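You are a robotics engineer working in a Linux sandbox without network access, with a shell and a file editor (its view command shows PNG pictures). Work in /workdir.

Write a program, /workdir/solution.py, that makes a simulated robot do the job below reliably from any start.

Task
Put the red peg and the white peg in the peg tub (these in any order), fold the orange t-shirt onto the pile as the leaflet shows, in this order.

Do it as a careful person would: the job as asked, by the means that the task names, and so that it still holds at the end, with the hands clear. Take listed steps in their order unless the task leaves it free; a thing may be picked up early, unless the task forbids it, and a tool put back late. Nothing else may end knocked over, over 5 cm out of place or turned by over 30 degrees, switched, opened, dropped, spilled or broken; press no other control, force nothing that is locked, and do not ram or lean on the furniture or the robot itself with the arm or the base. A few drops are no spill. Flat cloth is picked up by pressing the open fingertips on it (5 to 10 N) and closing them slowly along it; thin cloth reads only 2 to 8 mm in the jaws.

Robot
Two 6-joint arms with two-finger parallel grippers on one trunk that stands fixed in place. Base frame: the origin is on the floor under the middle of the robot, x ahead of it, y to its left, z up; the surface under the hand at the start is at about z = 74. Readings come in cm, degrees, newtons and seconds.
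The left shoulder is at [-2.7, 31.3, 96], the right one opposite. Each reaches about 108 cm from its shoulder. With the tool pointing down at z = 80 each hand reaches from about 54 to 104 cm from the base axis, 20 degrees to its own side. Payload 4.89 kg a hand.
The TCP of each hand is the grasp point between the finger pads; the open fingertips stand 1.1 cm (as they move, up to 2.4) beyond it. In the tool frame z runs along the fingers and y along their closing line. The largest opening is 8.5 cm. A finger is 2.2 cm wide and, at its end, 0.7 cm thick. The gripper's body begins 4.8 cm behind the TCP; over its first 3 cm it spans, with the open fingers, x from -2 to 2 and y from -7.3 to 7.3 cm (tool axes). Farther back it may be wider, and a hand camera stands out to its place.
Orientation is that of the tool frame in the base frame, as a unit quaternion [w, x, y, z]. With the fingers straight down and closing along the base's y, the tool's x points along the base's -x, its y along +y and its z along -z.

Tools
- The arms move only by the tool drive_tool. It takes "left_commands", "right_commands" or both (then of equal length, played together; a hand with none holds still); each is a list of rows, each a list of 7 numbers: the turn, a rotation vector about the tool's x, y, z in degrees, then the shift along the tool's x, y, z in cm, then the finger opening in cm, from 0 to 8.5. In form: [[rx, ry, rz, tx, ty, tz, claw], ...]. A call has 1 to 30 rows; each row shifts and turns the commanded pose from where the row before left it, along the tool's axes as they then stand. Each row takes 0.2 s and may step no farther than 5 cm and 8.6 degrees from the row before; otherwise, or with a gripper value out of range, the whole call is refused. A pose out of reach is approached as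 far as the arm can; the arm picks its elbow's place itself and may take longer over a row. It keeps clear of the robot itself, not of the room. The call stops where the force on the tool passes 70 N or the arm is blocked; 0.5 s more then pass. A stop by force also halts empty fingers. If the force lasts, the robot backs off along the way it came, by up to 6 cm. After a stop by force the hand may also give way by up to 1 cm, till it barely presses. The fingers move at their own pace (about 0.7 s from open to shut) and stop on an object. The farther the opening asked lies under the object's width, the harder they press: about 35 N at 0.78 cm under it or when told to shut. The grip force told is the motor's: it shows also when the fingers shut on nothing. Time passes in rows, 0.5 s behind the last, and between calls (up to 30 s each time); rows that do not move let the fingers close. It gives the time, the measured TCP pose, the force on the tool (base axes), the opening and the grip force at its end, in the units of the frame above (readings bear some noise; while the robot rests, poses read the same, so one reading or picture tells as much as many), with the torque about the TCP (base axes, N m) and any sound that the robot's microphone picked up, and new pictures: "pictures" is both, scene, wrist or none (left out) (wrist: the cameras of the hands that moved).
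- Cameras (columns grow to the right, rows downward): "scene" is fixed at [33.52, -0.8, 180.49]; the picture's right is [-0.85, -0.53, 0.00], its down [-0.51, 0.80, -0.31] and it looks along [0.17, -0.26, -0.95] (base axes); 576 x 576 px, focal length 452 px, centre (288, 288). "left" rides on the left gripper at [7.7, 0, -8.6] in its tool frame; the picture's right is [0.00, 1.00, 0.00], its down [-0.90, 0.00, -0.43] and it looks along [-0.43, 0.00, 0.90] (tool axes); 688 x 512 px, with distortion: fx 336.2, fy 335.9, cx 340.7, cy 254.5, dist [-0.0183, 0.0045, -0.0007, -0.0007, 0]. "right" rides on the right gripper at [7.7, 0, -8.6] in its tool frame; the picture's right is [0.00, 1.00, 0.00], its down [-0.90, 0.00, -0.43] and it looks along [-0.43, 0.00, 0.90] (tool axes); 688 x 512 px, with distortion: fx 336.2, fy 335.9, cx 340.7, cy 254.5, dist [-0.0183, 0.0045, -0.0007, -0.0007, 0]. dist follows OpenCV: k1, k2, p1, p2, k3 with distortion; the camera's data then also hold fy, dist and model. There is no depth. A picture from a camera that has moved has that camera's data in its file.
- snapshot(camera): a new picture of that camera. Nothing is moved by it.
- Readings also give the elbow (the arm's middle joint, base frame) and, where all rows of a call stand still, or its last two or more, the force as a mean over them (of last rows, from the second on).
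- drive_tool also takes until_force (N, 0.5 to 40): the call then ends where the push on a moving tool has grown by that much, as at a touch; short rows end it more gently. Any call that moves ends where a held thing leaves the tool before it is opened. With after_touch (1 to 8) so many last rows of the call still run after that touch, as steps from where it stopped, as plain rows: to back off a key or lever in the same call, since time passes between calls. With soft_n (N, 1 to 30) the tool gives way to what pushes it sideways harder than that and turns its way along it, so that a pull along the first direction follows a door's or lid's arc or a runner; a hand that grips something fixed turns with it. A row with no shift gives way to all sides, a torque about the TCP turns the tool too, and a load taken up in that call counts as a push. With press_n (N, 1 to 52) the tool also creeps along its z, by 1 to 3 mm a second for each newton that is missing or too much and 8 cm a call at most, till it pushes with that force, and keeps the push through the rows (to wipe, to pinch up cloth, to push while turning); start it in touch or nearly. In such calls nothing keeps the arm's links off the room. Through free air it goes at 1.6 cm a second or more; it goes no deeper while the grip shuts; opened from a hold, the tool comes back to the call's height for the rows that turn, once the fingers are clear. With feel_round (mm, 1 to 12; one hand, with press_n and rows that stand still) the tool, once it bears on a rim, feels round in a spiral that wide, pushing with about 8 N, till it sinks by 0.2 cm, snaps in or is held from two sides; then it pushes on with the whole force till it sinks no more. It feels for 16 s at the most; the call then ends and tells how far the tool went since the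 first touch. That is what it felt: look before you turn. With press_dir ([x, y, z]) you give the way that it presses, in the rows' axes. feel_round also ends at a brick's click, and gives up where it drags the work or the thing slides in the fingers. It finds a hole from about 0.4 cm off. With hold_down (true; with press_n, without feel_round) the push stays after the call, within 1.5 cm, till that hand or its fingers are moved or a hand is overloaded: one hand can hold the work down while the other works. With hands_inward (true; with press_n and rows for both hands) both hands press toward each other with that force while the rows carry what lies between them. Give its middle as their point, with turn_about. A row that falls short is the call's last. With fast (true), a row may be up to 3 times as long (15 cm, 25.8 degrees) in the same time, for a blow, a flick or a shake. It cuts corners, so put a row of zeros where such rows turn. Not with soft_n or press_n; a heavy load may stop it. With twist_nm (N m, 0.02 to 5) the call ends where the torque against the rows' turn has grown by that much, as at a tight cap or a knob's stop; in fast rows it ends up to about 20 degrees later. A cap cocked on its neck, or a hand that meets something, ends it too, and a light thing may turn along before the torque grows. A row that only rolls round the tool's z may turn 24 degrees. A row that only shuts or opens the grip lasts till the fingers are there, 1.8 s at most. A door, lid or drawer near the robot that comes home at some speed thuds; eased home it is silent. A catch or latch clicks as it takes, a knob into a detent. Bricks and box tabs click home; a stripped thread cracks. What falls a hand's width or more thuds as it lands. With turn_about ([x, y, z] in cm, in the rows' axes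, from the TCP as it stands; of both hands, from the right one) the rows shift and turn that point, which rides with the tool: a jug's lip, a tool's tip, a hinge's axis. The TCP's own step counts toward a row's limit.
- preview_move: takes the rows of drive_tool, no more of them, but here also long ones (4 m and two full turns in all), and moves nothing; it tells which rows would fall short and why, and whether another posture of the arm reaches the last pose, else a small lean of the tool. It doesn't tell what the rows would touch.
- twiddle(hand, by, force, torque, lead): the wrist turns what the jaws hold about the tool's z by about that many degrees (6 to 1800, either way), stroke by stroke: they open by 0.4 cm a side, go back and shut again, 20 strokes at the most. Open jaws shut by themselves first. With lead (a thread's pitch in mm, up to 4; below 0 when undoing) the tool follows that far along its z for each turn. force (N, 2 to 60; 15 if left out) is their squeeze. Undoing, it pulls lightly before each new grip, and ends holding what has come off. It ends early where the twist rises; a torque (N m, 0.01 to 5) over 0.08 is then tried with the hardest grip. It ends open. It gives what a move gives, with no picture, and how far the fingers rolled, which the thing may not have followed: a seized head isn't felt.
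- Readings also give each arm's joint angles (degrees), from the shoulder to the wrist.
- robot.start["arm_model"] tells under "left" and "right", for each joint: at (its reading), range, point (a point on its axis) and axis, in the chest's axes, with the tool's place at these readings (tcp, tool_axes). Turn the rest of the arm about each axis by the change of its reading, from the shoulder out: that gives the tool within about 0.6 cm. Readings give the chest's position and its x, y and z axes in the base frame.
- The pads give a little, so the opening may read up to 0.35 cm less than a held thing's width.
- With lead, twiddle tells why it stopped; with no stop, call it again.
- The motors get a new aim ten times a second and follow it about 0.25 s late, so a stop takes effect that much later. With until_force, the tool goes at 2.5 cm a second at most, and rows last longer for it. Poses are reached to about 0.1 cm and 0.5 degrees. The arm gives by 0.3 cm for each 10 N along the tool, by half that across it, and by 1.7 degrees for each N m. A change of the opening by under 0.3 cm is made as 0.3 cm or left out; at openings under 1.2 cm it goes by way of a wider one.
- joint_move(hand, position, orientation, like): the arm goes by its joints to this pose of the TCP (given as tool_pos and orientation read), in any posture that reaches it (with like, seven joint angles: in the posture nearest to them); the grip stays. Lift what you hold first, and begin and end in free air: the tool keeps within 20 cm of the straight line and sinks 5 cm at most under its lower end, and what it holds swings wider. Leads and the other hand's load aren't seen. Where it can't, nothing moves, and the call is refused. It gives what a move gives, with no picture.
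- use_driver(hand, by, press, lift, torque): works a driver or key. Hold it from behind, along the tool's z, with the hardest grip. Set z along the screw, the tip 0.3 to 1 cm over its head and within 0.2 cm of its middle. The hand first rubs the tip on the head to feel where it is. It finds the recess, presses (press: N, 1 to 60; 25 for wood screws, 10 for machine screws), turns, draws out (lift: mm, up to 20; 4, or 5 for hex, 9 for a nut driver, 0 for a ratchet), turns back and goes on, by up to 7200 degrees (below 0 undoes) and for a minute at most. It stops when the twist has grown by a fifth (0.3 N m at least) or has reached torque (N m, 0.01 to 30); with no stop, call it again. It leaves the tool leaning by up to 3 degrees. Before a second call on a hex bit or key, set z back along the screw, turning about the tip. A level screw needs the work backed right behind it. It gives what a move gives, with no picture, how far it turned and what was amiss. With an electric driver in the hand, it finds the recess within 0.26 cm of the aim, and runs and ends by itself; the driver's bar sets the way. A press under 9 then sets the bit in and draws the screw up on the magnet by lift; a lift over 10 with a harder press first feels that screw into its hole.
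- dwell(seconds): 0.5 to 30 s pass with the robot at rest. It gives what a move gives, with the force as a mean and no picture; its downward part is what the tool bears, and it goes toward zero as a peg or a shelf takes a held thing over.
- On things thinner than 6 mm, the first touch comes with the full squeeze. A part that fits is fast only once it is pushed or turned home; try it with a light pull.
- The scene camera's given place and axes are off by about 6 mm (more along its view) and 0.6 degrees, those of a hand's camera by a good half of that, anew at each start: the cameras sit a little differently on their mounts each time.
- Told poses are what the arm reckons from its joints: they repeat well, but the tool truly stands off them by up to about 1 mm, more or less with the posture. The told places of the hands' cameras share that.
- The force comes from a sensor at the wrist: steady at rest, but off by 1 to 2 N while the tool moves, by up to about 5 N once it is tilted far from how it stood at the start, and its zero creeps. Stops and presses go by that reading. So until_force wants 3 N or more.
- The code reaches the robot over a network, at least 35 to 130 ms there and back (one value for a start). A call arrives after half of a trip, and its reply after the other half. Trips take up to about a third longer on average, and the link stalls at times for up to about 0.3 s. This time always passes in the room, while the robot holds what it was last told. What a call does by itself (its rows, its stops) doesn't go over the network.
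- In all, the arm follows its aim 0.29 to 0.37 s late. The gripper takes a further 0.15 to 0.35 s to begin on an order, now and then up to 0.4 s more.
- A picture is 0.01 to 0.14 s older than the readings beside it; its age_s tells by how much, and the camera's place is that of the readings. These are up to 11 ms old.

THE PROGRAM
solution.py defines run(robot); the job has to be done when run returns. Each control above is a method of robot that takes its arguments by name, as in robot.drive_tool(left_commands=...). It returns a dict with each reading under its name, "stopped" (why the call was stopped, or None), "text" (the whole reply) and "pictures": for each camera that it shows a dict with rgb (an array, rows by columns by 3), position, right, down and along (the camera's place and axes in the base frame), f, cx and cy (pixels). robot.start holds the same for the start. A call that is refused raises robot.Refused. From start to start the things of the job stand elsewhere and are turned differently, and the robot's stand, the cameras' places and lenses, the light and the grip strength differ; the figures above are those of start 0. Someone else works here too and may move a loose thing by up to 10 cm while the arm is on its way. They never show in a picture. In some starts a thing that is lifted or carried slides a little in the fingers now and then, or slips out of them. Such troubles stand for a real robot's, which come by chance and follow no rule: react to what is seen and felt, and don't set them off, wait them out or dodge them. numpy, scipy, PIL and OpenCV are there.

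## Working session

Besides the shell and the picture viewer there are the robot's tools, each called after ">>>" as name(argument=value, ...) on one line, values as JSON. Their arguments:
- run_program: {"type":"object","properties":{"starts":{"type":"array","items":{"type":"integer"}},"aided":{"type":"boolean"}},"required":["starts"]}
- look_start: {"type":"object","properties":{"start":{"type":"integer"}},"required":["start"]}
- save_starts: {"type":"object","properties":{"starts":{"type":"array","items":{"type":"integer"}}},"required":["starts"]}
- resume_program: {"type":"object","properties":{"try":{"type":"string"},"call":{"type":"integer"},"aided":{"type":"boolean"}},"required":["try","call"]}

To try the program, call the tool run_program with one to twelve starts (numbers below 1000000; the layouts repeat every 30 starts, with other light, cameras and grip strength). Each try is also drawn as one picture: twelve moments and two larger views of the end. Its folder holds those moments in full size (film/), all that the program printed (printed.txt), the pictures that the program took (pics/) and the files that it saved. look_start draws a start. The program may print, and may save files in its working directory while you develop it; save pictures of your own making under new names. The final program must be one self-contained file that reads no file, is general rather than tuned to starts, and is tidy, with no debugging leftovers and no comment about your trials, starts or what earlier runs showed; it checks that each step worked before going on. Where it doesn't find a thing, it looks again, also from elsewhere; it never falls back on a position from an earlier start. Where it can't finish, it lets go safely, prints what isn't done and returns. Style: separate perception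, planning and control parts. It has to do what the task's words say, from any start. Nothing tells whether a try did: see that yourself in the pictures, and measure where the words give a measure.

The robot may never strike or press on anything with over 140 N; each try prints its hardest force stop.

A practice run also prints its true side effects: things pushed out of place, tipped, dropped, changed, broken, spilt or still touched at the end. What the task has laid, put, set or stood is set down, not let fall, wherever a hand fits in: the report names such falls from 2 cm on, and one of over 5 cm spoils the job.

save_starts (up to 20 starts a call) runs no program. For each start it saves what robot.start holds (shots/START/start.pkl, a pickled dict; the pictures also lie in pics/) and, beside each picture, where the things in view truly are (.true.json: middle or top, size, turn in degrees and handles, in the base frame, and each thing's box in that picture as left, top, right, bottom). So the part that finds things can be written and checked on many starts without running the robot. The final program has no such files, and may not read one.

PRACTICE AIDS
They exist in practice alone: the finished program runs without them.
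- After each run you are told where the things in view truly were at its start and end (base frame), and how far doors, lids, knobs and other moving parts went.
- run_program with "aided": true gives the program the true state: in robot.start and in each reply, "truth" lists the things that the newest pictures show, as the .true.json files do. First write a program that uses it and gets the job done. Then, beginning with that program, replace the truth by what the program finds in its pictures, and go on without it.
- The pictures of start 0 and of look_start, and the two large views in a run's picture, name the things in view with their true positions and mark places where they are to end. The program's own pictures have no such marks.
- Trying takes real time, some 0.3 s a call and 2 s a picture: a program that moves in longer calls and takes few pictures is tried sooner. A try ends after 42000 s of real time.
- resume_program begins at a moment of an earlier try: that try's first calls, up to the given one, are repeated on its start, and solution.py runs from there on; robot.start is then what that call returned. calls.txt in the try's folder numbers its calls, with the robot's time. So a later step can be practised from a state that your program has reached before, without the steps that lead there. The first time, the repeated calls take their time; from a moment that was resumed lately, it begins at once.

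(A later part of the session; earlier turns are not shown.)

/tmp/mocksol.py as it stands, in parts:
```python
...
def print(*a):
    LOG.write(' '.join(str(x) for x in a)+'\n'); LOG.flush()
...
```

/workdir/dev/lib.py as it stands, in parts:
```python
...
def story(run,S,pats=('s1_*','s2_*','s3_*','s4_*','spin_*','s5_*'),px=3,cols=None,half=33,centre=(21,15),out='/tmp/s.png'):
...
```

```bash
cd /workdir; cat > /tmp/a.py <<'E'
import re,glob,sys
for run in map(int,sys.argv[1:]):
  for d in sorted(glob.glob(f'/workdir/runs/{run:03d}_start*')):
    L=open(d+'/log.txt').read().split('\n')
    print('==',d.split('/')[-1],[l for l in L if l.startswith('LAYOUT')][0][:10])
    last=None; ws=[]
    for i,l in enumerate(L):
        if l.startswith('   plan s3'):
            m=re.search(r'plan (\S+) \S+ cost (\S+) pen (\S+) (\{.*\})',l)
            if m: print('   plan',m[1],m[2],m[3],m[4]); last=None
        if "'press_n'" in l and any('s3' in x for x in L[i+1:i+2]): print('      pinch',re.findall(r'w=\S+',l))
        if 'STOP' in l and any('s3' in x for x in L[i+1:i+6]): print('      STOP',l[30:140])
        if (l.startswith('MEAS s3') or l.startswith('MEAS s4')) and last is None:
            last=1; print('  ',l); print('     ',L[i+1].strip()); print('     ',L[i+2].strip())
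E
python3 /tmp/a.py 15 14 | cut -c1-150
```

```text
== 015_start210 LAYOUT 0 {
   MEAS s3 [3.6, 28.0] -8.0 len 41.1 
      left [14.3, 14.9, 15.2, 15.0, 14.9, 15.1, 19.7, 21.9, 17.8, 12.2]
      right [-13.2, -15.2, -15.5, -15.6, -14.8, -13.8, -12.9, -15.5, -17.4, -12.8]
   plan s3 4.0 0 {'r': [34.8, 6.9, 262.0], 'l': [6.4, 13.1, 262.0]}
      pinch ['w=0.36', 'w=0.8']
   MEAS s3 [2.5, 29.2] -11.4 len 41.3 
      left [14.5, 14.9, 15.3, 15.0, 14.8, 15.2, 20.3, 22.7, 18.2, 12.9]
      right [-10.2, -10.3, -10.9, -11.4, -11.0, -10.7, -10.4, -9.8, -9.9, -10.0]
   plan s3t 0.1 0.0 {'l': [14.6, 17.2, -101.5]}
      pinch ['w=0.0']
      pinch ['w=0.67']
   MEAS s3t [2.7, 28.7] -10.8 len 40.7 
      left [14.3, 14.8, 15.2, 15.0, 14.9, 18.9, 20.5, 22.7, 16.7, 11.7]
      right [-6.5, -8.7, -8.1, -8.1, -9.2, -9.5, -9.9, -9.9, -10.6, -10.5]
   plan s3 3.7 0 {'l': [36.5, 44.6, 76.8], 'r': [7.9, 41.6, 76.8]}
      pinch ['w=0.27', 'w=0.27']
   MEAS s3 [2.6, 28.3] -12.1 len 40.6 
      left [9.7, 9.6, 10.1, 9.9, 9.8, 9.8, 9.9, 9.9, 9.8, 8.7]
      right [-5.8, -8.8, -8.0, -7.9, -8.7, -9.1, -9.3, -9.4, -9.6, -9.1]
== 015_start211 LAYOUT 1 {
   MEAS s3 [1.9, 25.7] -0.3 len 42.6 
      left [15.6, 15.6, 15.6, 15.6, 15.6, 15.5, 16.5, 19.5, 20.1, 16.5]
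      right [-16.0, -15.8, -15.6, -15.6, -15.6, -15.5, -19.7, -22.5, -22.1, -14.9]
   plan s3 7.6 0 {'r': [33.6, 2.9, 269.7], 'l': [4.9, 10.5, 269.7]}
      pinch ['w=0.24', 'w=0.29']
   MEAS s3 [-0.0, 10.7] 3.7 len 42.7 
      left [15.6, 15.6, 15.5, 15.6, 15.6, 15.7, 17.7, 22.2, 22.6, 16.5]
      right [-8.5, -9.1, -9.2, -9.0, -8.9, -8.9, -9.0, -9.5, -10.1, -9.6]
   plan s3 63.0 0 {'l': [30.1, 35.4, 94.3], 'r': [1.6, 25.6, 94.3]}
      pinch ['w=0.24', 'w=0.0']
   MEAS s3 [-0.5, 11.8] 2.4 len 42.8 
      left [15.4, 15.4, 15.7, 15.7, 15.9, 16.0, 18.0, 22.6, 22.7, 16.7]
      right [-8.4, -9.0, -9.0, -9.1, -8.9, -8.9, -9.0, -9.4, -10.0, -9.6]
   plan s3 66.1 0 {'l': [30.3, 35.8, 92.4], 'r': [1.6, 26.4, 92.4]}
      pinch ['w=0.24', 'w=0.16']
      STOP  stopped in row 15 (right hand): the held thing left the tool; the commanded pose is now the measured one l:[3
   MEAS s3 [-0.7, 12.1] 3.6 len 42.8 
      left [13.6, 14.3, 14.5, 14.5, 14.8, 15.2, 19.7, 22.5, 23.5, 16.2]
      right [-8.4, -9.1, -9.1, -9.0, -9.0, -8.9, -9.1, -9.6, -10.2, -9.9]
   plan s3 61.9 0 {'l': [30.4, 37.0, 93.6], 'r': [1.6, 25.4, 93.6]}
      pinch ['w=0.24', 'w=0.2']
   MEAS s3 [-1.2, 12.9] 1.2 len 42.9 
      left [8.3, 8.7, 9.0, 8.9, 8.6, 8.7, 8.7, 8.6, 8.3, 8.8]
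      right [-8.7, -9.1, -9.0, -8.9, -9.0, -9.1, -9.0, -9.4, -10.1, -9.8]
== 015_start212 LAYOUT 2 {
   MEAS s3 [2.6, 24.0] -0.1 len 42.8 
      left [15.4, 15.7, 15.9, 15.9, 15.7, 15.5, 20.5, 22.7, 22.3, 16.7]
      right [-15.8, -14.3, -15.3, -15.5, -15.7, -15.9, -19.7, -19.9, -19.7, -12.3]
   plan s3 25.7 0 {'r': [32.9, 4.9, 269.9], 'l': [4.8, 9.3, 269.9]}
      pinch ['w=0.37', 'w=0.37']
   MEAS s3 [0.2, 8.6] 5.7 len 44.0 
      left [15.1, 15.7, 15.7, 15.9, 15.7, 15.5, 19.7, 22.3, 22.9, 16.9, 8.0]
      right [-7.7, -7.9, -8.3, -8.5, -8.4, -8.3, -8.1, -8.1, -8.0, -7.7, -5.0]
   plan s3 103.8 84 {'l': [25.0, 30.8, 94.1]}
      pinch ['w=0.18']
   MEAS s3 [0.4, 9.9] 0.8 len 43.2 
      left [12.1, 11.8, 11.3, 11.1, 11.0, 10.8, 10.7, 10.8, 11.6, 11.5, 8.9]
      right [-8.4, -8.0, -8.5, -8.3, -8.2, -8.2, -7.9, -7.6, -6.8, -5.9, -3.7]
   plan s3t 0.5 0.0 {'l': [9.7, 19.9, 90.8]}
      pinch ['w=0.67']
   MEAS s3t [-0.3, 9.9] 1.3 len 43.6 
      left [10.4, 9.1, 9.2, 10.0, 10.5, 10.4, 10.7, 11.0, 11.3, 11.6, 9.1]
      right [-8.2, -8.1, -8.4, -8.5, -8.2, -8.2, -7.9, -7.8, -7.3, -6.6, -4.9]
== 015_start214 LAYOUT 4 {
   MEAS s3 [3.6, 23.0] -0.6 len 43.1 
      left [15.9, 16.0, 16.0, 16.1, 16.1, 15.9, 17.0, 22.8, 21.4, 17.3, 7.7]
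      right [-16.1, -16.0, -16.0, -16.0, -15.7, -15.5, -19.8, -21.8, -22.6, -16.3, -3.7]
   plan s3 3.9 0 {'l': [36.4, 1.5, 269.4], 'r': [7.0, 7.7, 269.4]}
      pinch ['w=0.17', 'w=0.24']
   MEAS s3 [2.8, 21.9] 0.9 len 43.5 
      left [16.0, 16.0, 15.9, 16.1, 16.0, 16.0, 16.3, 22.4, 22.0, 18.5, 9.3]
      right [-9.2, -9.2, -9.7, -9.7, -9.8, -9.7, -9.7, -10.0, -10.6, -11.1, -4.5]
   plan s3t 0.2 0.0 {'l': [38.8, 13.7, -89.2]}
      pinch ['w=0.72']
   MEAS s3t [2.9, 22.0] 0.8 len 43.3 
      left [16.2, 16.0, 15.9, 16.1, 16.0, 16.0, 16.5, 22.6, 22.0, 18.1, 8.7]
      right [-9.4, -9.4, -9.7, -9.9, -9.8, -9.7, -9.3, -8.8, -7.8, -8.3, -2.5]
   plan s3 3.5 0 {'l': [33.6, 44.6, 89.5], 'r': [5.6, 37.4, 89.5]}
      pinch ['w=0.29', 'w=0.24']
   MEAS s3 [2.1, 22.5] -2.4 len 43.7 
      left [8.5, 8.8, 9.2, 9.4, 9.3, 9.5, 9.7, 9.8, 10.0, 9.8, 9.9]
      right [-9.6, -9.4, -9.8, -9.7, -9.7, -9.5, -9.8, -10.2, -10.6, -9.7, -4.7]
   plan s3t 0.0 0.0 {'l': [35.3, 29.1, 87.2]}
      pinch ['w=0.67']
   MEAS s3t [2.5, 22.9] -6.4 len 43.2 
      left [8.8, 9.2, 9.5, 9.7, 9.8, 9.6, 9.5, 8.9, 9.4, 10.2, 9.8]
      right [-9.5, -9.3, -9.9, -9.8, -9.8, -9.5, -9.5, -9.6, -10.0, -8.7, -3.0]
   plan s3t 0.0 0.0 {'l': [33.9, 27.5, 83.6]}
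      pinch ['w=0.67']
   MEAS s3t [2.6, 23.2] -11.0 len 43.0 
      left [8.8, 9.2, 9.5, 9.6, 9.6, 9.4, 9.2, 8.4, 9.8, 10.7]
      right [-9.5, -9.4, -9.9, -9.7, -9.7, -9.5, -9.4, -9.6, -9.9, -8.7]
== 015_start217 LAYOUT 7 {
   MEAS s3 [1.8, 27.3] -3.8 len 42.0 
      left [15.2, 15.3, 15.3, 15.4, 15.3, 14.3, 16.0, 16.7, 17.3, 14.0]
      right [-15.7, -15.6, -15.6, -15.3, -14.8, -14.4, -16.7, -19.0, -19.6, -14.1]
   plan s3 3.9 0 {'r': [32.6, 5.6, 266.2], 'l': [3.8, 12.4, 266.2]}
      pinch ['w=0.23', 'w=0.23']
   MEAS s3 [-0.5, 12.2] 0.7 len 42.6 
      left [15.4, 15.3, 15.3, 15.4, 15.4, 14.5, 16.3, 17.2, 17.8, 15.3]
      right [-10.0, -10.1, -10.1, -10.4, -10.6, -10.7, -10.5, -11.0, -11.6, -11.9]
   plan s3t 4.7 0.0 {'l': [34.9, 2.8, -89.2]}
      pinch ['w=0.51']
   MEAS s3t [-0.4, 12.1] 1.5 len 42.4 
      left [15.4, 15.3, 15.4, 15.3, 15.4, 14.5, 16.2, 17.1, 17.8, 15.7]
      right [-10.0, -9.9, -10.0, -10.1, -10.0, -9.7, -9.2, -8.7, -8.4, -8.9]
   plan s3 52.0 0 {'r': [33.1, 29.9, 92.1], 'l': [2.2, 26.7, 92.1]}
   MEAS s3 [-0.6, 12.8] 0.2 len 42.8 
      left [8.2, 8.4, 8.6, 9.2, 9.0, 8.9, 9.3, 9.9, 9.3, 7.9]
      right [-10.2, -10.0, -10.0, -10.0, -10.0, -9.9, -9.7, -9.5, -9.9, -10.3]
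   plan s3t 3.8 0.0 {'l': [29.4, 20.7, 90.2]}
      pinch ['w=0.2']
   MEAS s3t [-1.5, 12.7] 1.1 len 43.4 
      left [8.2, 8.3, 8.4, 8.5, 8.6, 8.8, 8.1, 7.6, 7.3, 7.4, 6.8]
      right [-10.1, -9.9, -10.0, -10.1, -10.0, -10.1, -9.7, -9.6, -10.1, -10.8, -3.6]
== 015_start220 LAYOUT 10 
   MEAS s3 [5.0, 23.4] 0.1 len 41.6 
      left [15.7, 15.7, 15.7, 15.7, 15.7, 15.7, 17.3, 20.7, 19.3, 14.1]
      right [-15.9, -15.5, -15.7, -15.7, -15.7, -15.5, -18.3, -19.9, -19.1, -11.7]
   plan s3 17.9 0 {'l': [35.4, 4.6, 270.1], 'r': [7.2, 8.3, 270.1]}
      pinch ['w=0.68', 'w=0.32']
   MEAS s3 [3.6, 23.0] 0.8 len 42.4 
      left [15.8, 15.7, 15.6, 15.8, 15.7, 15.7, 16.4, 20.6, 19.7, 16.4]
      right [-7.4, -7.9, -8.4, -8.4, -8.3, -7.9, -8.2, -8.4, -9.1, -10.0]
   plan s3 16.4 0 {'l': [34.6, 43.2, 88.4], 'r': [6.3, 38.2, 88.4]}
      pinch ['w=0.32', 'w=0.24']
   MEAS s3 [2.9, 23.2] 1.1 len 43.2 
      left [8.2, 9.3, 9.8, 9.9, 9.8, 9.8, 9.3, 9.0, 8.5, 8.3, 7.4]
      right [-7.8, -8.1, -8.4, -8.3, -8.2, -7.8, -7.9, -8.2, -8.9, -9.8, -5.8]
== 015_start222 LAYOUT 12 
   MEAS s3 [4.4, 23.8] -0.8 len 42.5 
      left [15.8, 15.9, 16.0, 16.0, 15.9, 15.9, 17.6, 21.6, 20.7, 15.1]
      right [-16.0, -15.9, -15.9, -15.8, -15.5, -15.5, -17.4, -20.8, -19.5, -14.9]
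   plan s3 4.6 0 {'l': [36.0, 3.1, 269.2], 'r': [7.0, 8.6, 269.2]}
      pinch ['w=0.32', 'w=0.24']
   MEAS s3 [3.6, 22.5] 0.4 len 42.9 
      left [15.8, 16.0, 16.1, 15.9, 15.9, 15.8, 17.4, 22.0, 21.0, 16.7]
      right [-9.2, -9.0, -9.7, -9.5, -9.3, -9.0, -8.8, -9.0, -9.5, -9.7]
   plan s3 7.9 0 {'l': [33.6, 43.9, 91.5], 'r': [6.2, 37.5, 91.5]}
      pinch ['w=0.35', 'w=0.27']
   MEAS s3 [2.8, 22.1] 1.1 len 43.1 
      left [8.6, 8.8, 8.9, 9.2, 9.5, 9.4, 9.4, 9.3, 9.4, 9.3, 7.5]
      right [-9.4, -9.1, -9.7, -9.6, -9.3, -9.0, -8.6, -8.9, -9.2, -9.5, -5.8]
== 015_start227 LAYOUT 17 
   MEAS s3 [3.7, 25.2] -2.9 len 42.9 
      left [16.0, 16.0, 15.8, 16.0, 16.0, 16.0, 18.0, 23.2, 21.2, 16.2]
      right [-16.1, -15.9, -16.1, -16.1, -15.9, -15.7, -19.3, -21.0, -22.9, -17.5]
   plan s3 3.2 0 {'l': [36.8, 5.1, 267.1], 'r': [5.9, 9.8, 267.1]}
      pinch ['w=0.21', 'w=0.32']
   MEAS s3 [1.8, 11.1] 0.9 len 42.9 
      left [16.0, 16.0, 15.7, 15.9, 16.0, 16.1, 20.3, 24.0, 22.0, 16.3]
      right [-9.2, -9.6, -9.9, -9.9, -10.0, -9.7, -9.9, -10.4, -10.9, -11.1]
   plan s3t 0.1 0.0 {'l': [37.2, 2.6, -89.0]}
      pinch ['w=0.76']
   MEAS s3t [2.0, 11.2] 0.5 len 43.0 
      left [16.0, 16.0, 15.7, 15.9, 15.9, 16.0, 20.0, 23.9, 21.9, 16.7, 8.0]
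      right [-9.4, -9.8, -9.9, -9.9, -9.7, -9.4, -9.0, -8.7, -7.9, -8.3, -5.2]
   plan s3 7.2 0 {'l': [33.1, 35.3, 91.6], 'r': [4.0, 26.5, 91.6]}
      pinch ['w=0.23', 'w=0.76']
   MEAS s3 [1.4, 12.1] -0.1 len 43.6 
      left [8.3, 8.3, 8.5, 8.5, 8.9, 8.9, 8.9, 9.0, 9.0, 9.0, 8.8]
      right [-9.5, -9.7, -9.9, -9.9, -9.9, -9.9, -9.9, -10.4, -10.6, -10.4, -7.8]
== 015_start230 LAYOUT 20 
   MEAS s3 [4.2, 33.2] -1.8 len 42.3 
      left [15.4, 15.5, 15.6, 15.7, 15.6, 15.4, 19.3, 22.0, 20.5, 16.0]
      right [-15.7, -15.8, -15.8, -15.5, -15.6, -15.5, -17.3, -18.0, -17.7, -14.6]
   plan s3 5.2 0 {'r': [35.0, 14.8, 268.2], 'l': [6.2, 18.2, 268.2]}
      pinch ['w=0.25', 'w=0.25']
   MEAS s3 [3.7, 32.0] -0.4 len 42.4 
      left [15.2, 15.6, 15.6, 15.7, 15.7, 15.5, 19.4, 22.0, 20.6, 15.6]
      right [-8.8, -9.0, -9.2, -9.3, -9.3, -9.1, -9.1, -9.4, -9.6, -9.8]
   plan s3 7.1 0 {'l': [35.6, 53.7, 87.9], 'r': [6.6, 46.5, 87.9]}
      pinch ['w=0.29', 'w=0.72']
   MEAS s3 [2.8, 32.9] -2.3 len 43.2 
      left [7.8, 8.0, 8.3, 8.3, 8.4, 8.4, 8.4, 8.3, 8.3, 8.2, 7.6]
      right [-9.2, -9.1, -9.1, -9.2, -9.2, -9.0, -8.9, -8.9, -9.2, -9.2, -6.6]
== 015_start235 LAYOUT 25 
== 015_start236 LAYOUT 26 
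   MEAS s3 [4.2, 23.1] 0.0 len 42.6 
      left [15.6, 15.6, 15.8, 15.8, 15.6, 15.4, 15.4, 20.4, 19.4, 15.8]
      right [-15.6, -15.8, -15.8, -15.6, -15.4, -15.6, -18.6, -20.2, -19.2, -15.2]
   plan s3 8.8 0 {'r': [36.0, 5.1, 270.0], 'l': [6.4, 8.3, 270.0]}
      pinch ['w=0.44', 'w=0.24']
   MEAS s3 [3.7, 22.0] 1.5 len 42.7 
      left [15.5, 15.6, 15.7, 15.8, 15.7, 15.4, 15.3, 20.2, 19.7, 16.0]
      right [-8.5, -8.6, -8.7, -8.4, -8.1, -7.8, -7.5, -7.4, -7.6, -7.5]
   plan s3 4.6 0 {'l': [34.1, 42.5, 95.4], 'r': [6.7, 36.8, 95.4]}
      pinch ['w=0.24', 'w=0.24']
   MEAS s3 [2.6, 20.4] 7.4 len 43.0 
      left [10.2, 10.2, 10.2, 10.0, 9.9, 9.8, 9.7, 9.6, 9.3, 9.0, 8.2]
      right [-8.2, -8.5, -8.6, -8.6, -8.5, -8.5, -8.5, -8.8, -8.9, -9.2, -7.3]
== 015_start239 LAYOUT 29 
   MEAS s3 [2.7, 26.1] -0.8 len 43.5 
      left [15.9, 15.8, 15.8, 15.9, 15.7, 15.8, 15.6, 20.1, 20.4, 18.6, 9.1]
      right [-16.5, -16.2, -16.0, -15.7, -15.5, -15.4, -15.2, -18.5, -20.3, -17.8, -4.0]
   plan s3 3.9 0 {'r': [36.4, 6.2, 269.2], 'l': [5.2, 10.4, 269.2]}
      pinch ['w=0.72', 'w=0.76']
   MEAS s3 [2.3, 10.6] 3.6 len 42.8 
      left [16.0, 15.7, 15.7, 15.9, 15.8, 15.7, 19.9, 23.0, 23.2, 18.3]
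      right [-8.5, -8.5, -8.5, -8.4, -8.5, -8.7, -8.8, -9.6, -10.3, -10.6]
   plan s3 43.0 0 {'l': [32.3, 36.5, 93.8], 'r': [4.3, 26.1, 93.8]}
   plan s3 50.6 0 {'l': [32.3, 36.5, 93.8], 'r': [4.3, 26.1, 93.8]}
      pinch ['w=0.15', 'w=0.23']
   MEAS s3 [0.9, 12.0] 0.7 len 43.2 
      left [5.4, 6.5, 7.9, 9.3, 10.2, 10.8, 10.9, 11.1, 11.2, 11.0, 7.9]
      right [-8.8, -8.7, -8.5, -8.1, -8.6, -8.6, -8.9, -9.9, -10.8, -11.0, -3.1]
   plan s3t 2.3 0.0 {'l': [33.0, 21.7, 90.8]}
      pinch ['w=0.57']
   MEAS s3t [1.1, 11.9] 1.9 len 43.1 
      left [5.6, 6.6, 8.1, 9.2, 10.0, 10.5, 10.6, 10.5, 10.5, 11.0, 7.9]
      right [-8.8, -8.6, -8.3, -8.2, -8.6, -8.7, -9.0, -10.0, -10.7, -11.0, -2.9]
   plan s3t 4.0 0.0 {'l': [35.6, 22.0, 91.9]}
      pinch ['w=0.53']
   MEAS s3t [1.0, 11.8] 3.0 len 43.2 
      left [5.7, 6.6, 7.9, 9.1, 10.1, 10.5, 10.7, 10.7, 10.7, 10.9, 8.3]
      right [-8.7, -8.7, -8.5, -8.3, -8.5, -8.7, -8.9, -9.9, -10.7, -11.2, -3.3]
== 014_start180 LAYOUT 0 {
   MEAS s3 [2.7, 26.4] -0.0 len 43.4 
      left [16.1, 16.1, 16.1, 16.1, 15.9, 16.1, 18.3, 22.9, 21.9, 17.3, 7.5]
      right [-15.9, -15.9, -16.1, -16.1, -16.1, -16.1, -20.5, -22.7, -22.9, -17.5, -6.3]
   plan s3 4.3 0 {'r': [35.0, 6.7, 270.0], 'l': [5.5, 11.3, 270.0]}
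      pinch ['w=0.2', 'w=0.23']
   MEAS s3 [2.0, 25.6] 1.0 len 43.7 
      left [16.1, 16.1, 16.2, 16.1, 16.0, 16.2, 17.5, 21.8, 22.2, 18.7, 8.8]
      right [-9.1, -9.2, -9.2, -9.5, -9.4, -9.4, -9.3, -9.6, -9.8, -9.9, -6.8]
   plan s3 4.0 0 {'l': [33.2, 48.6, 89.9], 'r': [4.7, 41.0, 89.9]}
      pinch ['w=0.23', 'w=0.69']
   MEAS s3 [1.3, 26.1] -0.6 len 43.9 
      left [7.9, 8.2, 8.6, 8.9, 8.9, 9.0, 9.0, 9.0, 8.9, 8.9, 8.8]
      right [-9.5, -9.2, -9.2, -9.3, -9.3, -9.2, -9.2, -9.6, -9.7, -9.5, -7.6]
== 014_start181 LAYOUT 1 {
   MEAS s3 [1.9, 26.3] -3.4 len 42.0 
      left [15.5, 15.8, 15.8, 15.8, 15.7, 15.7, 20.4, 23.2, 22.8, 15.0]
      right [-16.3, -15.9, -15.9, -15.8, -15.6, -15.6, -20.7, -23.3, -20.7, -12.4]
   plan s3 6.0 0 {'r': [30.9, 2.1, 266.6], 'l': [4.6, 10.9, 266.6]}
      pinch ['w=0.29', 'w=0.25']
   MEAS s3 [-0.8, 11.4] 1.9 len 42.2 
      left [15.6, 15.6, 15.7, 15.8, 15.6, 15.7, 20.2, 22.8, 23.1, 16.2]
      right [-9.1, -9.0, -8.9, -8.9, -9.2, -9.5, -9.6, -10.4, -10.5, -10.2]
   plan s3 64.7 0 {'l': [31.1, 35.6, 90.6], 'r': [1.2, 26.2, 90.6]}
      pinch ['w=0.29', 'w=0.21']
   MEAS s3 [-1.5, 11.5] 0.9 len 42.2 
      left [7.4, 7.2, 7.9, 8.2, 8.4, 8.3, 8.2, 8.0, 7.9, 7.7]
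      right [-9.6, -9.2, -8.7, -8.6, -9.0, -9.1, -9.4, -10.4, -10.9, -10.6]
== 014_start182 LAYOUT 2 {
   MEAS s3 [1.4, 22.8] 0.9 len 43.1 
      left [15.3, 15.7, 15.6, 15.5, 15.7, 15.6, 15.8, 17.5, 17.8, 18.0, 6.9]
      right [-14.1, -14.9, -15.4, -15.7, -15.9, -16.0, -17.8, -18.7, -18.6, -16.6, -7.1]
   plan s3 23.6 0 {'r': [31.8, 5.3, 270.9], 'l': [3.8, 9.5, 270.9]}
      pinch ['w=0.68', 'w=0.53']
   MEAS s3 [0.9, 9.4] 4.1 len 43.2 
      left [16.0, 15.7, 15.4, 15.5, 15.6, 15.6, 15.6, 20.4, 20.5, 17.6, 6.5]
      right [-8.9, -9.4, -9.3, -9.2, -9.1, -8.9, -8.6, -8.5, -8.4, -8.3, -4.9]
   plan s3 102.1 84 {'l': [26.5, 27.8, 95.8]}
      pinch ['w=0.31']
   MEAS s3 [1.6, 10.1] 3.1 len 42.1 
      left [11.9, 13.5, 12.3, 11.3, 10.1, 8.6, 9.2, 11.2, 11.2, 10.0]
      right [-8.5, -9.1, -9.2, -9.2, -9.2, -9.0, -8.8, -8.9, -8.7, -8.5]
   plan s3 2.0 0 {'l': [5.9, 23.4, 93.1]}
      pinch ['w=0.37']
   MEAS s3 [0.3, 10.0] 3.6 len 43.2 
      left [7.1, 7.7, 7.8, 8.0, 8.7, 9.1, 9.4, 11.4, 11.5, 10.7, 7.2]
      right [-8.9, -9.2, -9.0, -9.1, -9.1, -9.2, -9.0, -9.1, -8.9, -8.8, -6.8]
   plan s3t 20.5 0.0 {'l': [31.9, 21.7, 93.7]}
      pinch ['w=0.0']
   MEAS s3t [1.2, 10.4] 4.4 len 42.6 
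      left [7.6, 8.1, 8.4, 8.9, 9.2, 9.1, 10.4, 11.3, 11.8, 11.1]
      right [-8.7, -9.2, -9.1, -9.1, -9.1, -9.0, -8.9, -8.8, -8.7, -8.6]
== 014_start184 LAYOUT 4 {
   MEAS s3 [2.9, 26.2] -0.6 len 42.7 
      left [16.2, 15.9, 15.9, 15.9, 16.0, 15.8, 17.1, 22.1, 20.7, 16.4]
      right [-16.0, -15.8, -15.9, -15.9, -15.8, -15.8, -17.7, -20.3, -19.5, -17.6]
   plan s3 3.5 0 {'l': [34.5, 5.8, 269.4], 'r': [5.2, 11.0, 269.4]}
      pinch ['w=0.24', 'w=0.24']
   MEAS s3 [2.1, 25.5] 0.0 len 43.4 
      left [16.1, 15.9, 15.9, 15.9, 15.9, 15.9, 17.1, 22.3, 21.3, 17.3, 8.5]
      right [-9.5, -9.5, -9.7, -9.9, -9.9, -9.9, -9.9, -9.9, -9.9, -10.1, -4.7]
   plan s3 3.5 0 {'l': [33.2, 47.0, 88.5], 'r': [5.2, 40.6, 88.5]}
      pinch ['w=0.71', 'w=0.27']
   MEAS s3 [1.1, 26.4] -0.9 len 44.0 
      left [8.3, 8.5, 8.6, 8.6, 8.7, 8.6, 8.2, 8.1, 7.9, 7.8, 7.7]
      right [-10.0, -9.9, -9.8, -10.0, -9.9, -9.8, -10.0, -10.1, -10.3, -10.2, -6.9]
== 014_start186 LAYOUT 6 {
   MEAS s3 [2.8, 24.8] -4.6 len 42.0 
      left [15.6, 15.9, 16.2, 16.1, 16.1, 15.6, 17.3, 20.2, 18.7, 15.8]
      right [-16.6, -16.1, -15.9, -15.8, -15.5, -15.0, -16.6, -17.7, -17.6, -14.7]
   plan s3 3.7 0 {'l': [33.6, 5.3, 265.4], 'r': [4.8, 9.1, 265.4]}
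      pinch ['w=0.29', 'w=0.48']
   MEAS s3 [1.7, 23.8] -3.9 len 42.8 
      left [15.1, 16.0, 16.1, 16.1, 16.0, 15.7, 17.1, 20.6, 19.5, 17.1]
      right [-7.4, -8.7, -8.6, -8.6, -8.5, -8.2, -8.2, -7.9, -8.2, -7.7]
   plan s3 3.5 0 {'l': [33.5, 41.5, 87.7], 'r': [5.1, 38.3, 87.7]}
      pinch ['w=0.29', 'w=0.29']
   MEAS s3 [1.1, 23.8] -1.9 len 42.8 
      left [8.6, 9.8, 10.1, 10.2, 10.2, 9.9, 9.8, 9.8, 9.5, 9.2]
      right [-7.2, -8.4, -8.7, -8.6, -8.6, -8.5, -8.4, -8.6, -8.9, -8.8]
== 014_start187 LAYOUT 7 {
   MEAS s3 [-2.4, 28.3] 0.8 len 40.6 
      left [15.1, 15.5, 15.6, 15.6, 15.5, 15.5, 17.8, 19.3, 18.3, 12.0]
      right [-15.1, -14.9, -15.4, -15.4, -15.9, -18.2, -20.6, -21.3, -18.7, -11.0]
   plan s3 4.0 0 {'r': [26.0, 8.3, 270.8], 'l': [0.3, 14.1, 270.8]}
      pinch ['w=0.4', 'w=0.24']
   MEAS s3 [-2.7, 9.2] 4.6 len 38.9 
      left [13.8, 15.5, 15.4, 15.5, 15.5, 19.6, 22.5, 23.0, 17.1]
      right [-9.8, -9.0, -9.3, -9.6, -9.7, -9.9, -10.4, -10.5, -10.8]
   plan s3t 1.4 0.0 {'l': [28.5, 3.0, -85.4]}
      pinch ['w=0.4']
   MEAS s3t [-2.7, 9.1] 4.2 len 39.0 
      left [14.3, 15.6, 15.5, 15.4, 15.5, 19.6, 22.6, 22.9, 17.0, 7.3]
      right [-10.0, -9.3, -9.6, -9.9, -10.0, -9.6, -9.5, -9.4, -9.1, -6.8]
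   plan s3 40.1 0 {'l': [23.9, 34.3, 91.5], 'r': [1.2, 24.3, 91.5]}
      pinch ['w=0.29', 'w=0.29']
   MEAS s3 [-3.9, 6.2] 10.1 len 36.5 
      left [6.2, 5.1, 5.4, 5.5, 5.8, 6.1, 6.8, 8.3, 8.7]
      right [-10.0, -9.7, -9.7, -10.0, -9.6, -9.2, -9.1, -8.6, -8.0]
== 014_start190 LAYOUT 10 
   MEAS s3 [2.1, 23.9] -1.3 len 43.8 
      left [16.0, 16.1, 16.0, 16.1, 15.9, 16.0, 19.9, 22.8, 24.1, 18.4, 8.3]
      right [-15.8, -16.1, -16.1, -16.0, -16.1, -16.0, -19.7, -21.0, -23.3, -18.8, -5.7]
   plan s3 21.5 0 {'l': [36.9, 4.0, 268.7], 'r': [4.9, 8.7, 268.7]}
      pinch ['w=0.2', 'w=0.68']
   MEAS s3 [1.9, 23.7] -1.1 len 43.5 
      left [16.0, 16.0, 15.9, 16.0, 16.1, 15.9, 20.0, 22.7, 24.2, 18.2, 8.1]
      right [-9.1, -9.2, -9.3, -9.2, -9.2, -8.9, -8.8, -8.9, -9.0, -9.2, -6.1]
   plan s3 16.0 0 {'l': [35.6, 46.5, 89.4], 'r': [5.2, 38.9, 89.4]}
      pinch ['w=0.16', 'w=0.23']
   MEAS s3 [0.9, 23.1] 2.9 len 43.8 
      left [9.4, 9.4, 9.2, 9.0, 8.6, 8.4, 8.0, 7.8, 7.4, 7.6, 7.6]
      right [-9.2, -9.2, -9.2, -9.2, -9.2, -9.2, -9.2, -9.4, -9.8, -9.9, -7.2]
== 014_start193 LAYOUT 13 
   MEAS s3 [2.3, 26.1] -1.5 len 43.3 
      left [15.9, 15.8, 15.7, 15.8, 15.9, 15.8, 16.1, 22.0, 21.1, 16.8, 8.3]
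      right [-16.1, -15.8, -15.9, -15.8, -15.7, -15.6, -17.7, -19.0, -18.5, -16.4, -7.1]
   plan s3 4.7 0 {'r': [31.0, 7.1, 268.5], 'l': [4.9, 10.7, 268.5]}
      pinch ['w=0.4', 'w=0.29']
   MEAS s3 [1.8, 24.5] -0.0 len 43.2 
      left [15.8, 15.8, 15.8, 15.8, 15.8, 15.8, 16.0, 21.8, 21.6, 17.0, 8.8]
      right [-8.6, -8.6, -8.6, -8.4, -8.2, -8.0, -7.8, -8.0, -8.2, -8.4, -6.2]
   plan s3 6.6 0 {'l': [33.2, 46.3, 92.0], 'r': [4.6, 39.5, 92.0]}
      pinch ['w=0.23', 'w=0.33']
   MEAS s3 [1.0, 24.3] 1.6 len 43.5 
      left [9.8, 9.8, 9.7, 9.6, 9.5, 9.4, 9.3, 9.0, 8.9, 8.8, 8.6]
      right [-8.3, -8.4, -8.3, -8.4, -8.3, -8.4, -8.3, -8.4, -9.0, -9.1, -7.2]
== 014_start194 LAYOUT 14 
   MEAS s3 [3.2, 24.6] -2.4 len 42.4 
      left [15.7, 15.9, 15.8, 15.8, 15.8, 15.7, 17.3, 19.1, 18.8, 16.4]
      right [-16.4, -16.0, -16.0, -15.9, -15.7, -15.5, -18.2, -19.4, -18.4, -14.7]
   plan s3 3.6 0 {'l': [32.5, 4.7, 267.6], 'r': [5.9, 9.1, 267.6]}
      pinch ['w=0.29', 'w=0.29']
   MEAS s3 [2.7, 23.2] 0.3 len 42.6 
      left [15.9, 15.9, 15.9, 15.8, 15.8, 15.6, 16.8, 18.9, 18.9, 16.9]
      right [-8.3, -8.5, -8.5, -8.6, -8.4, -8.4, -8.4, -8.7, -9.3, -9.3]
   plan s3 5.1 0 {'l': [34.3, 41.7, 90.5], 'r': [4.8, 38.3, 90.5]}
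      pinch ['w=0.73', 'w=0.23']
   MEAS s3 [2.1, 23.2] 0.2 len 43.0 
      left [8.7, 9.5, 9.7, 9.9, 9.9, 9.9, 9.8, 9.8, 9.8, 9.6, 7.0]
      right [-8.5, -8.5, -8.7, -8.5, -8.5, -8.5, -8.6, -8.6, -9.2, -9.2, -6.2]
== 014_start197 LAYOUT 17 
   MEAS s3 [2.4, 27.0] -1.5 len 42.8 
      left [16.1, 16.0, 15.9, 15.8, 15.9, 16.0, 17.7, 22.4, 22.7, 16.0]
      right [-15.7, -15.8, -15.7, -15.8, -15.9, -15.8, -16.3, -20.0, -20.5, -17.2]
   plan s3 3.2 0 {'l': [34.9, 8.4, 268.5], 'r': [4.7, 12.0, 268.5]}
      pinch ['w=0.37', 'w=0.71']
   MEAS s3 [1.4, 12.0] 0.6 len 42.9 
      left [16.0, 15.9, 15.9, 15.9, 15.8, 16.0, 20.5, 23.3, 22.9, 16.4]
      right [-8.0, -8.1, -8.1, -8.1, -8.2, -8.2, -8.1, -7.9, -7.7, -7.6]
   plan s3 6.6 0 {'l': [33.2, 36.4, 90.0], 'r': [3.8, 27.2, 90.0]}
      pinch ['w=0.19', 'w=0.25']
   MEAS s3 [0.8, 13.6] -0.9 len 43.1 
      left [9.2, 9.3, 9.5, 9.6, 9.6, 9.7, 9.8, 9.8, 10.1, 9.9, 7.4]
      right [-8.2, -8.2, -8.1, -8.0, -8.2, -8.1, -8.1, -8.0, -7.9, -7.5, -6.4]
== 014_start205 LAYOUT 25 
   MEAS s3 [1.5, 24.7] -1.1 len 42.8 
      left [16.1, 15.8, 15.7, 15.7, 15.8, 15.9, 19.6, 22.5, 24.1, 18.6]
      right [-15.7, -15.6, -15.7, -15.9, -16.0, -15.9, -18.2, -22.0, -21.1, -16.2]
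   plan s3 9.2 0 {'r': [32.0, 2.5, 268.9], 'l': [4.2, 9.7, 268.9]}
      pinch ['w=0.24', 'w=0.29']
   MEAS s3 [-0.5, 11.0] 3.8 len 42.9 
      left [15.8, 15.8, 15.7, 15.9, 15.8, 15.7, 20.2, 23.0, 24.5, 18.1]
      right [-9.4, -9.7, -9.8, -10.0, -10.1, -10.2, -9.8, -10.1, -10.3, -10.4]
   plan s3 100.7 84 {'l': [25.2, 32.7, 91.7]}
      pinch ['w=0.19']
   MEAS s3 [-0.7, 11.8] 0.4 len 42.6 
      left [10.6, 10.2, 10.0, 9.5, 9.1, 8.9, 8.4, 8.4, 8.2, 8.2]
      right [-9.8, -9.8, -9.8, -9.9, -9.9, -9.7, -9.6, -9.2, -9.0, -8.6]
   plan s3t 0.4 0.0 {'l': [3.0, 20.4, 90.4]}
      pinch ['w=0.24']
   MEAS s3t [-0.8, 10.5] 3.3 len 42.8 
      left [8.5, 9.3, 9.7, 9.4, 9.2, 9.0, 8.5, 8.3, 7.9, 7.7]
      right [-9.7, -9.8, -10.0, -9.8, -9.9, -9.7, -9.7, -9.5, -9.6, -9.4]
== 014_start209 LAYOUT 29 
   MEAS s3 [1.9, 24.3] -3.3 len 41.7 
      left [16.4, 15.8, 15.7, 15.7, 15.7, 15.7, 19.8, 22.8, 21.6, 15.0]
      right [-14.8, -15.6, -15.8, -15.8, -15.8, -15.7, -17.1, -18.3, -18.1, -15.2]
   plan s3 3.7 0 {'r': [32.7, 4.5, 266.7], 'l': [4.7, 9.3, 266.7]}
      pinch ['w=0.76', 'w=0.29']
   MEAS s3 [-0.8, 11.6] -0.6 len 42.3 
      left [16.6, 15.6, 15.6, 15.7, 15.7, 15.8, 20.6, 23.1, 23.9, 16.4]
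      right [-7.6, -8.2, -8.6, -8.7, -8.9, -8.8, -8.8, -9.1, -9.5, -9.6]
   plan s3 47.3 0 {'l': [32.1, 35.2, 86.3], 'r': [2.6, 27.2, 86.3]}
      pinch ['w=0.0', 'w=0.16']
   MEAS s3 [-0.9, 13.5] -3.8 len 42.0 
      left [15.2, 15.3, 15.4, 15.7, 15.9, 16.2, 22.1, 24.7, 23.0, 15.8]
      right [-8.2, -8.6, -8.9, -8.8, -8.8, -8.5, -8.2, -8.2, -8.5, -8.4]
   plan s3 48.2 0 {'l': [32.0, 35.8, 86.2], 'r': [2.3, 27.8, 86.2]}
      pinch ['w=0.16', 'w=0.16']
   MEAS s3 [-0.9, 11.9] 0.3 len 42.6 
      left [9.2, 9.4, 9.9, 10.1, 9.9, 9.9, 9.9, 9.6, 9.4, 9.0]
      right [-8.4, -8.6, -8.9, -8.9, -8.7, -8.5, -8.5, -8.8, -9.2, -9.4]
```

```bash
cd /workdir; cat > /tmp/a.py <<'E'
from lib import *
story(15,[210,235],pats=('s1_*','s2_*'),px=4,half=36,centre=(21,24))
E
dev/py /tmp/a.py; grep -v "picture\|truth s.x" runs/015_start210/log.txt | sed -n '/plan s1/,/plan s3/p' | cut -c1-330
```

```text
   plan s1 2.5 cost 2.7 pen 0 {'l': [6.7, 38.9, 210.5], 'r': [17.3, 23.6, 210.5]} to [18.0, 26.7, 0.0] 1.0s
  t=83.0 real=340 n=18   l:[6.4, 38.9, 14.2, -59.6, -0.3, 0.2] w=3.97 F=[0.8, 0.1, -0.1] r:[17.2, 23.4, 14.0, 120.4, 0.1, -0.2] w=3.99 F=[-0.4, 0.2, 0.0]
  t=84.7 real=386 n=5   l:[6.9, 38.8, 1.0, -59.7, 0.1, -0.2] w=3.97 F=[0.1, 0.0, 0.1] r:[17.3, 23.6, 1.0, 120.3, -0.2, 0.1] w=3.99 F=[0.4, 0.4, 0.4]
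  t=94.5 real=1016 n=13 {'press_n': 7.0}  l:[6.9, 38.7, 0.2, -59.7, 0.2, -0.5] w=0.63 F=[0.6, -1.1, 7.0] r:[17.3, 23.6, 0.5, 120.5, 0.2, 0.1] w=0.84 F=[0.6, -0.2, 6.0]
  t=98.3 real=1207 n=10   l:[10.0, 43.6, 37.7, -90.0, -0.0, 0.2] w=0.61 F=[0.2, -0.1, -0.7] r:[10.2, 9.8, 37.8, 90.1, -10.2, -4.8] w=0.8 F=[0.3, 0.6, -0.8]
  t=100.8 real=1309 n=2 {'until_force': 3.5} STOP stopped in row 2 (right hand): the force on the tool changed by as much as was asked; the commanded pose now lies on the row's line, as far along as the tool got l:[9.9, 47.5, 37.9, -90.0, -0.0, 0.2] w=0.61 F=[0.1, 0.3, -0.2] r:[10.1, 6.0, 37.9, 89.8, -10.6, -3.4] w=0.21 F=[0.3, 
  t=104.5 real=1450 n=15   l:[24.0, 46.9, 1.5, -90.0, -0.0, 0.2] w=0.61 F=[0.0, -0.4, 0.1] r:[23.9, 6.6, 1.6, 90.2, -0.2, -0.0] w=0.0 F=[0.2, 0.1, 0.1]
  t=106.3 real=1534 n=2   l:[24.0, 46.9, 1.5, -90.0, -0.0, 0.2] w=3.59 F=[-0.2, -0.2, -0.2] r:[23.9, 6.6, 1.5, 90.2, -0.0, 0.2] w=3.59 F=[0.1, 0.1, 0.2]
  t=107.3 real=1606 n=2   l:[24.0, 47.0, 8.5, -90.0, -0.2, -0.0] w=3.59 F=[0.3, -0.2, -0.4] r:[23.9, 6.5, 8.5, 90.2, 0.1, 0.1] w=3.59 F=[0.2, 0.0, -0.5]
  t=112.7 real=1647 n=18   l:[19.8, 114.2, 38.0, 40.6, 0.1, -0.1] w=3.59 F=[0.3, -0.5, -0.4] r:[22.0, 29.9, 53.7, 39.1, -7.9, -6.2] w=8.53 F=[0.0, 0.1, -0.2]
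   truth s1 {'centre': [9.5, 44.3, 2.8], 'corners': [[26.7, 48.0, 0.4], [12.6, 54.7, 1.4], [0.1, 47.4, 4.6], [8.9, 36.0, 0.7]], 'top_z': 82.0, 'own_corners': [[9.5, 52.0, 0.2], [7.7, 41.2, 0.4], [25.0, 47.6, 0.8], [3.0, 46.9, 0.2]], 'lies_open': 0.2, 'neck': [10.5, 40.1, 1.9]}
   plan s1 2.5 cost 3.0 pen 0 {'l': [0.1, 49.0, 268.4], 'r': [23.0, 46.3, 268.4]} to [18.0, 26.7, 0.0] 1.0s
  t=119.4 real=1674 n=20   l:[0.1, 49.2, 14.0, -1.4, -4.2, 0.1] w=3.99 F=[0.0, -0.5, -0.1] r:[23.0, 46.3, 14.0, -1.7, -4.1, -0.2] w=3.97 F=[-0.1, 0.0, 0.3]
  t=121.0 real=1729 n=5   l:[0.2, 49.0, 1.0, -1.6, -4.2, 0.2] w=3.99 F=[0.2, -0.5, 0.8] r:[23.0, 46.4, 1.0, -1.6, -4.1, 0.3] w=3.97 F=[0.2, 0.3, 0.6]
  t=131.0 real=2541 n=13 {'press_n': 7.0}  l:[0.1, 48.9, 0.5, -2.1, -3.7, 0.1] w=0.8 F=[-0.5, -1.9, 7.1] r:[23.0, 46.3, 0.5, -1.6, -4.1, 0.2] w=0.67 F=[0.0, -0.7, 6.8]
  t=136.4 real=2751 n=19   l:[10.2, 43.7, 37.7, -89.8, -0.2, 0.1] w=0.32 F=[-0.5, -4.0, -0.9] r:[9.8, 9.7, 37.5, -90.3, -9.8, -4.0] w=0.4 F=[0.2, 4.5, -0.7]
  t=137.8 real=2801 n=2 {'until_force': 3.5} STOP stopped in row 1 (left hand): the force on the tool changed by as much as was asked; the commanded pose now lies on the row's line, as far along as the tool got l:[10.1, 44.3, 37.9, -90.1, -0.2, -0.3] w=0.32 F=[-0.1, -5.9, -1.0] r:[9.7, 9.1, 37.6, -90.2, -10.0, -3.5] w=0.4 F=[0.5
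  t=141.4 real=2929 n=15   l:[24.0, 44.1, 1.5, -89.9, -0.2, -0.3] w=0.36 F=[-0.2, -5.5, 2.3] r:[24.1, 9.2, 1.6, -89.9, -0.2, -0.4] w=0.4 F=[-0.1, 5.7, 0.3]
  t=143.7 real=3024 n=2   l:[24.0, 44.1, 1.5, -90.1, 0.0, -0.2] w=3.63 F=[-0.1, -0.1, -0.3] r:[24.0, 9.2, 1.5, -90.0, -0.4, -0.2] w=3.59 F=[-0.2, 0.2, 0.1]
  t=145.6 real=3062 n=2   l:[23.9, 44.3, 8.3, -89.7, -0.0, 0.3] w=3.63 F=[0.3, -0.3, -0.6] r:[24.2, 9.1, 8.4, -90.0, 0.1, -0.7] w=3.59 F=[-0.5, 0.2, 0.0]
  t=151.8 real=3082 n=22   l:[19.9, 114.2, 38.1, 40.4, -0.2, -0.1] w=3.63 F=[0.0, -0.5, -0.4] r:[21.8, 29.9, 53.7, 39.4, -7.8, -6.1] w=8.53 F=[0.5, 0.5, -0.3]
   truth s1 {'centre': [19.2, 29.6, 1.4], 'corners': [[26.2, 8.5, 0.7], [27.6, 42.7, 2.8], [2.1, 41.9, 1.0], [6.7, 13.7, 0.2]], 'top_z': 79.3, 'own_corners': [[2.1, 40.2, 0.2], [5.6, 17.3, 1.7], [26.2, 10.6, 0.5], [22.9, 44.9, 1.2]], 'lies_open': 0.52, 'neck': [26.3, 29.9, 0.2]}
  t=153.8 real=3091 n=2   l:[19.9, 114.5, 38.0, 40.4, -0.2, -0.1] w=3.63 F=[0.2, -0.3, -0.3] r:[21.9, 29.8, 53.7, 39.3, -7.8, -6.5] w=8.53 F=[0.0, 0.3, -0.3]
   truth s2 {'centre': [19.2, 29.6, 1.4], 'corners': [[26.2, 8.5, 0.7], [27.6, 42.7, 2.8], [2.1, 41.9, 1.0], [6.7, 13.7, 0.2]], 'top_z': 79.3, 'own_corners': [[2.1, 40.2, 0.2], [5.6, 17.3, 1.7], [26.2, 10.6, 0.5], [22.9, 44.9, 1.2]], 'lies_open': 0.52, 'neck': [26.3, 29.9, 0.2]}
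   plan s2 2.5 cost 7.2 pen 0 {'l': [2.4, 39.9, 189.5], 'r': [6.4, 16.0, 189.5]} to [24.6, 26.7, 0.0] 0.9s
  t=160.7 real=3115 n=21   l:[2.8, 40.0, 6.4, -80.3, 0.2, 0.3] w=2.25 F=[0.0, -0.4, -0.3] r:[6.4, 16.1, 6.7, 99.5, 2.8, -15.7] w=2.16 F=[-0.6, 0.4, 0.7]
  t=161.8 real=3130 n=2   l:[2.4, 39.9, 0.7, -80.7, 0.2, -0.1] w=2.25 F=[-0.2, 0.1, -0.1] r:[6.4, 16.0, 0.7, 99.5, 2.5, -15.9] w=2.16 F=[-0.3, 0.5, 0.7]
  t=170.6 real=3524 n=10 {'press_n': 7.0}  l:[2.4, 39.9, 0.2, -80.6, 0.4, -0.3] w=0.21 F=[1.4, 0.7, 7.8] r:[6.4, 15.9, 0.3, 99.4, 2.7, -15.6] w=0.21 F=[0.9, -0.3, 6.5]
  t=173.9 real=3606 n=13   l:[12.1, 40.6, 43.7, -89.8, -0.2, -0.0] w=0.21 F=[-0.2, -0.4, -0.8] r:[12.1, 12.9, 43.7, 90.0, -0.4, -0.4] w=0.21 F=[0.2, 0.5, -0.6]
  t=176.6 real=3660 n=10   l:[-1.0, 40.8, 45.9, -89.8, -0.1, 0.1] w=0.21 F=[0.6, 0.0, -0.7] r:[-1.0, 12.7, 46.0, 90.2, -7.9, -7.0] w=0.21 F=[0.2, 0.1, -0.6]
  t=178.5 real=3706 n=6 {'fast': True}  l:[22.1, 40.6, 10.1, -90.5, 0.2, -0.1] w=0.21 F=[-0.1, -0.1, -0.5] r:[22.0, 12.5, 10.1, 89.8, -10.2, -4.2] w=0.21 F=[0.8, 0.6, 0.1]
   truth s2swing {'centre': [34.2, 27.3, 1.6], 'corners': [[48.7, 13.5, 1.6], [43.7, 46.0, 0.3], [20.9, 41.1, 1.3], [21.3, 12.7, 9.5]], 'top_z': 85.2, 'own_corners': [[21.1, 40.5, 9.5], [22.1, 13.2, 11.2], [42.6, 9.5, 0.9], [44.6, 45.1, 0.1]], 'lies_open': 0.64, 'neck': [49.4, 25.5, 0.2]}
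  t=180.4 real=3762 n=6   l:[5.5, 40.7, 1.2, -89.8, -0.4, 0.1] w=0.21 F=[0.3, -0.2, -0.5] r:[5.6, 12.7, 1.2, 89.9, -19.2, -0.7] w=0.21 F=[0.8, 0.0, -0.1]
  t=182.2 real=3805 n=2   l:[5.5, 40.7, 1.2, -89.8, -0.4, 0.1] w=3.59 F=[0.0, -0.2, -0.7] r:[5.5, 12.7, 1.2, 89.9, -19.2, -0.7] w=3.59 F=[0.7, 0.1, -0.7]
  t=183.3 real=3827 n=2   l:[5.5, 40.7, 8.2, -89.8, -0.3, -0.0] w=3.59 F=[0.5, -0.4, -0.9] r:[5.6, 12.7, 8.2, 89.9, -19.0, -0.7] w=3.59 F=[0.5, 0.3, -1.1]
  t=188.3 real=3841 n=21   l:[19.8, 114.3, 38.3, 40.5, -0.1, -0.0] w=3.59 F=[0.3, -0.1, -0.4] r:[19.9, 23.7, 62.0, 34.8, 0.1, -0.2] w=8.53 F=[-0.3, 0.4, -0.1]
   truth s2 {'centre': [26.5, 26.8, 0.6], 'corners': [[36.7, 6.2, 0.7], [38.4, 46.2, 0.2], [5.1, 42.6, 1.1], [5.0, 12.4, 0.2]], 'top_z': 77.8, 'own_corners': [[5.3, 41.0, 0.2], [4.8, 13.6, 0.9], [36.3, 7.1, 0.3], [39.2, 45.2, 0.1]], 'lies_open': 0.83, 'neck': [44.1, 25.4, 0.2]}
   plan s2 2.5 cost 3.6 pen 0 {'l': [37.2, 44.7, 84.3], 'r': [7.2, 41.3, 84.3]} to [24.0, 25.5, -5.7] 0.6s
  t=190.1 real=3850 n=2   l:[19.9, 114.4, 38.0, 40.4, -0.0, 0.1] w=3.59 F=[0.1, -0.2, -0.2] r:[19.9, 23.4, 62.1, 34.8, -0.1, -0.3] w=8.53 F=[0.1, 0.6, -0.4]
   truth s3 {'centre': [26.5, 26.8, 0.6], 'corners': [[36.7, 6.2, 0.7], [38.4, 46.2, 0.2], [5.1, 42.6, 1.1], [5.0, 12.4, 0.2]], 'top_z': 77.8, 'own_corners': [[5.3, 41.0, 0.2], [4.8, 13.6, 0.9], [36.3, 7.1, 0.3], [39.2, 45.2, 0.1]], 'lies_open': 0.83, 'neck': [44.1, 25.4, 0.2]}
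MEAS s3 [3.6, 28.0] -8.0 len 41.1 
     left [14.3, 14.9, 15.2, 15.0, 14.9, 15.1, 19.7, 21.9, 17.8, 12.2] 
     right [-13.2, -15.2, -15.5, -15.6, -14.8, -13.8, -12.9, -15.5, -17.4, -12.8]
   plan s3 2.5 cost 4.0 pen 0 {'r': [34.8, 6.9, 262.0], 'l': [6.4, 13.1, 262.0]} to [23.9, 25.2, -8.0] 2.9s
```

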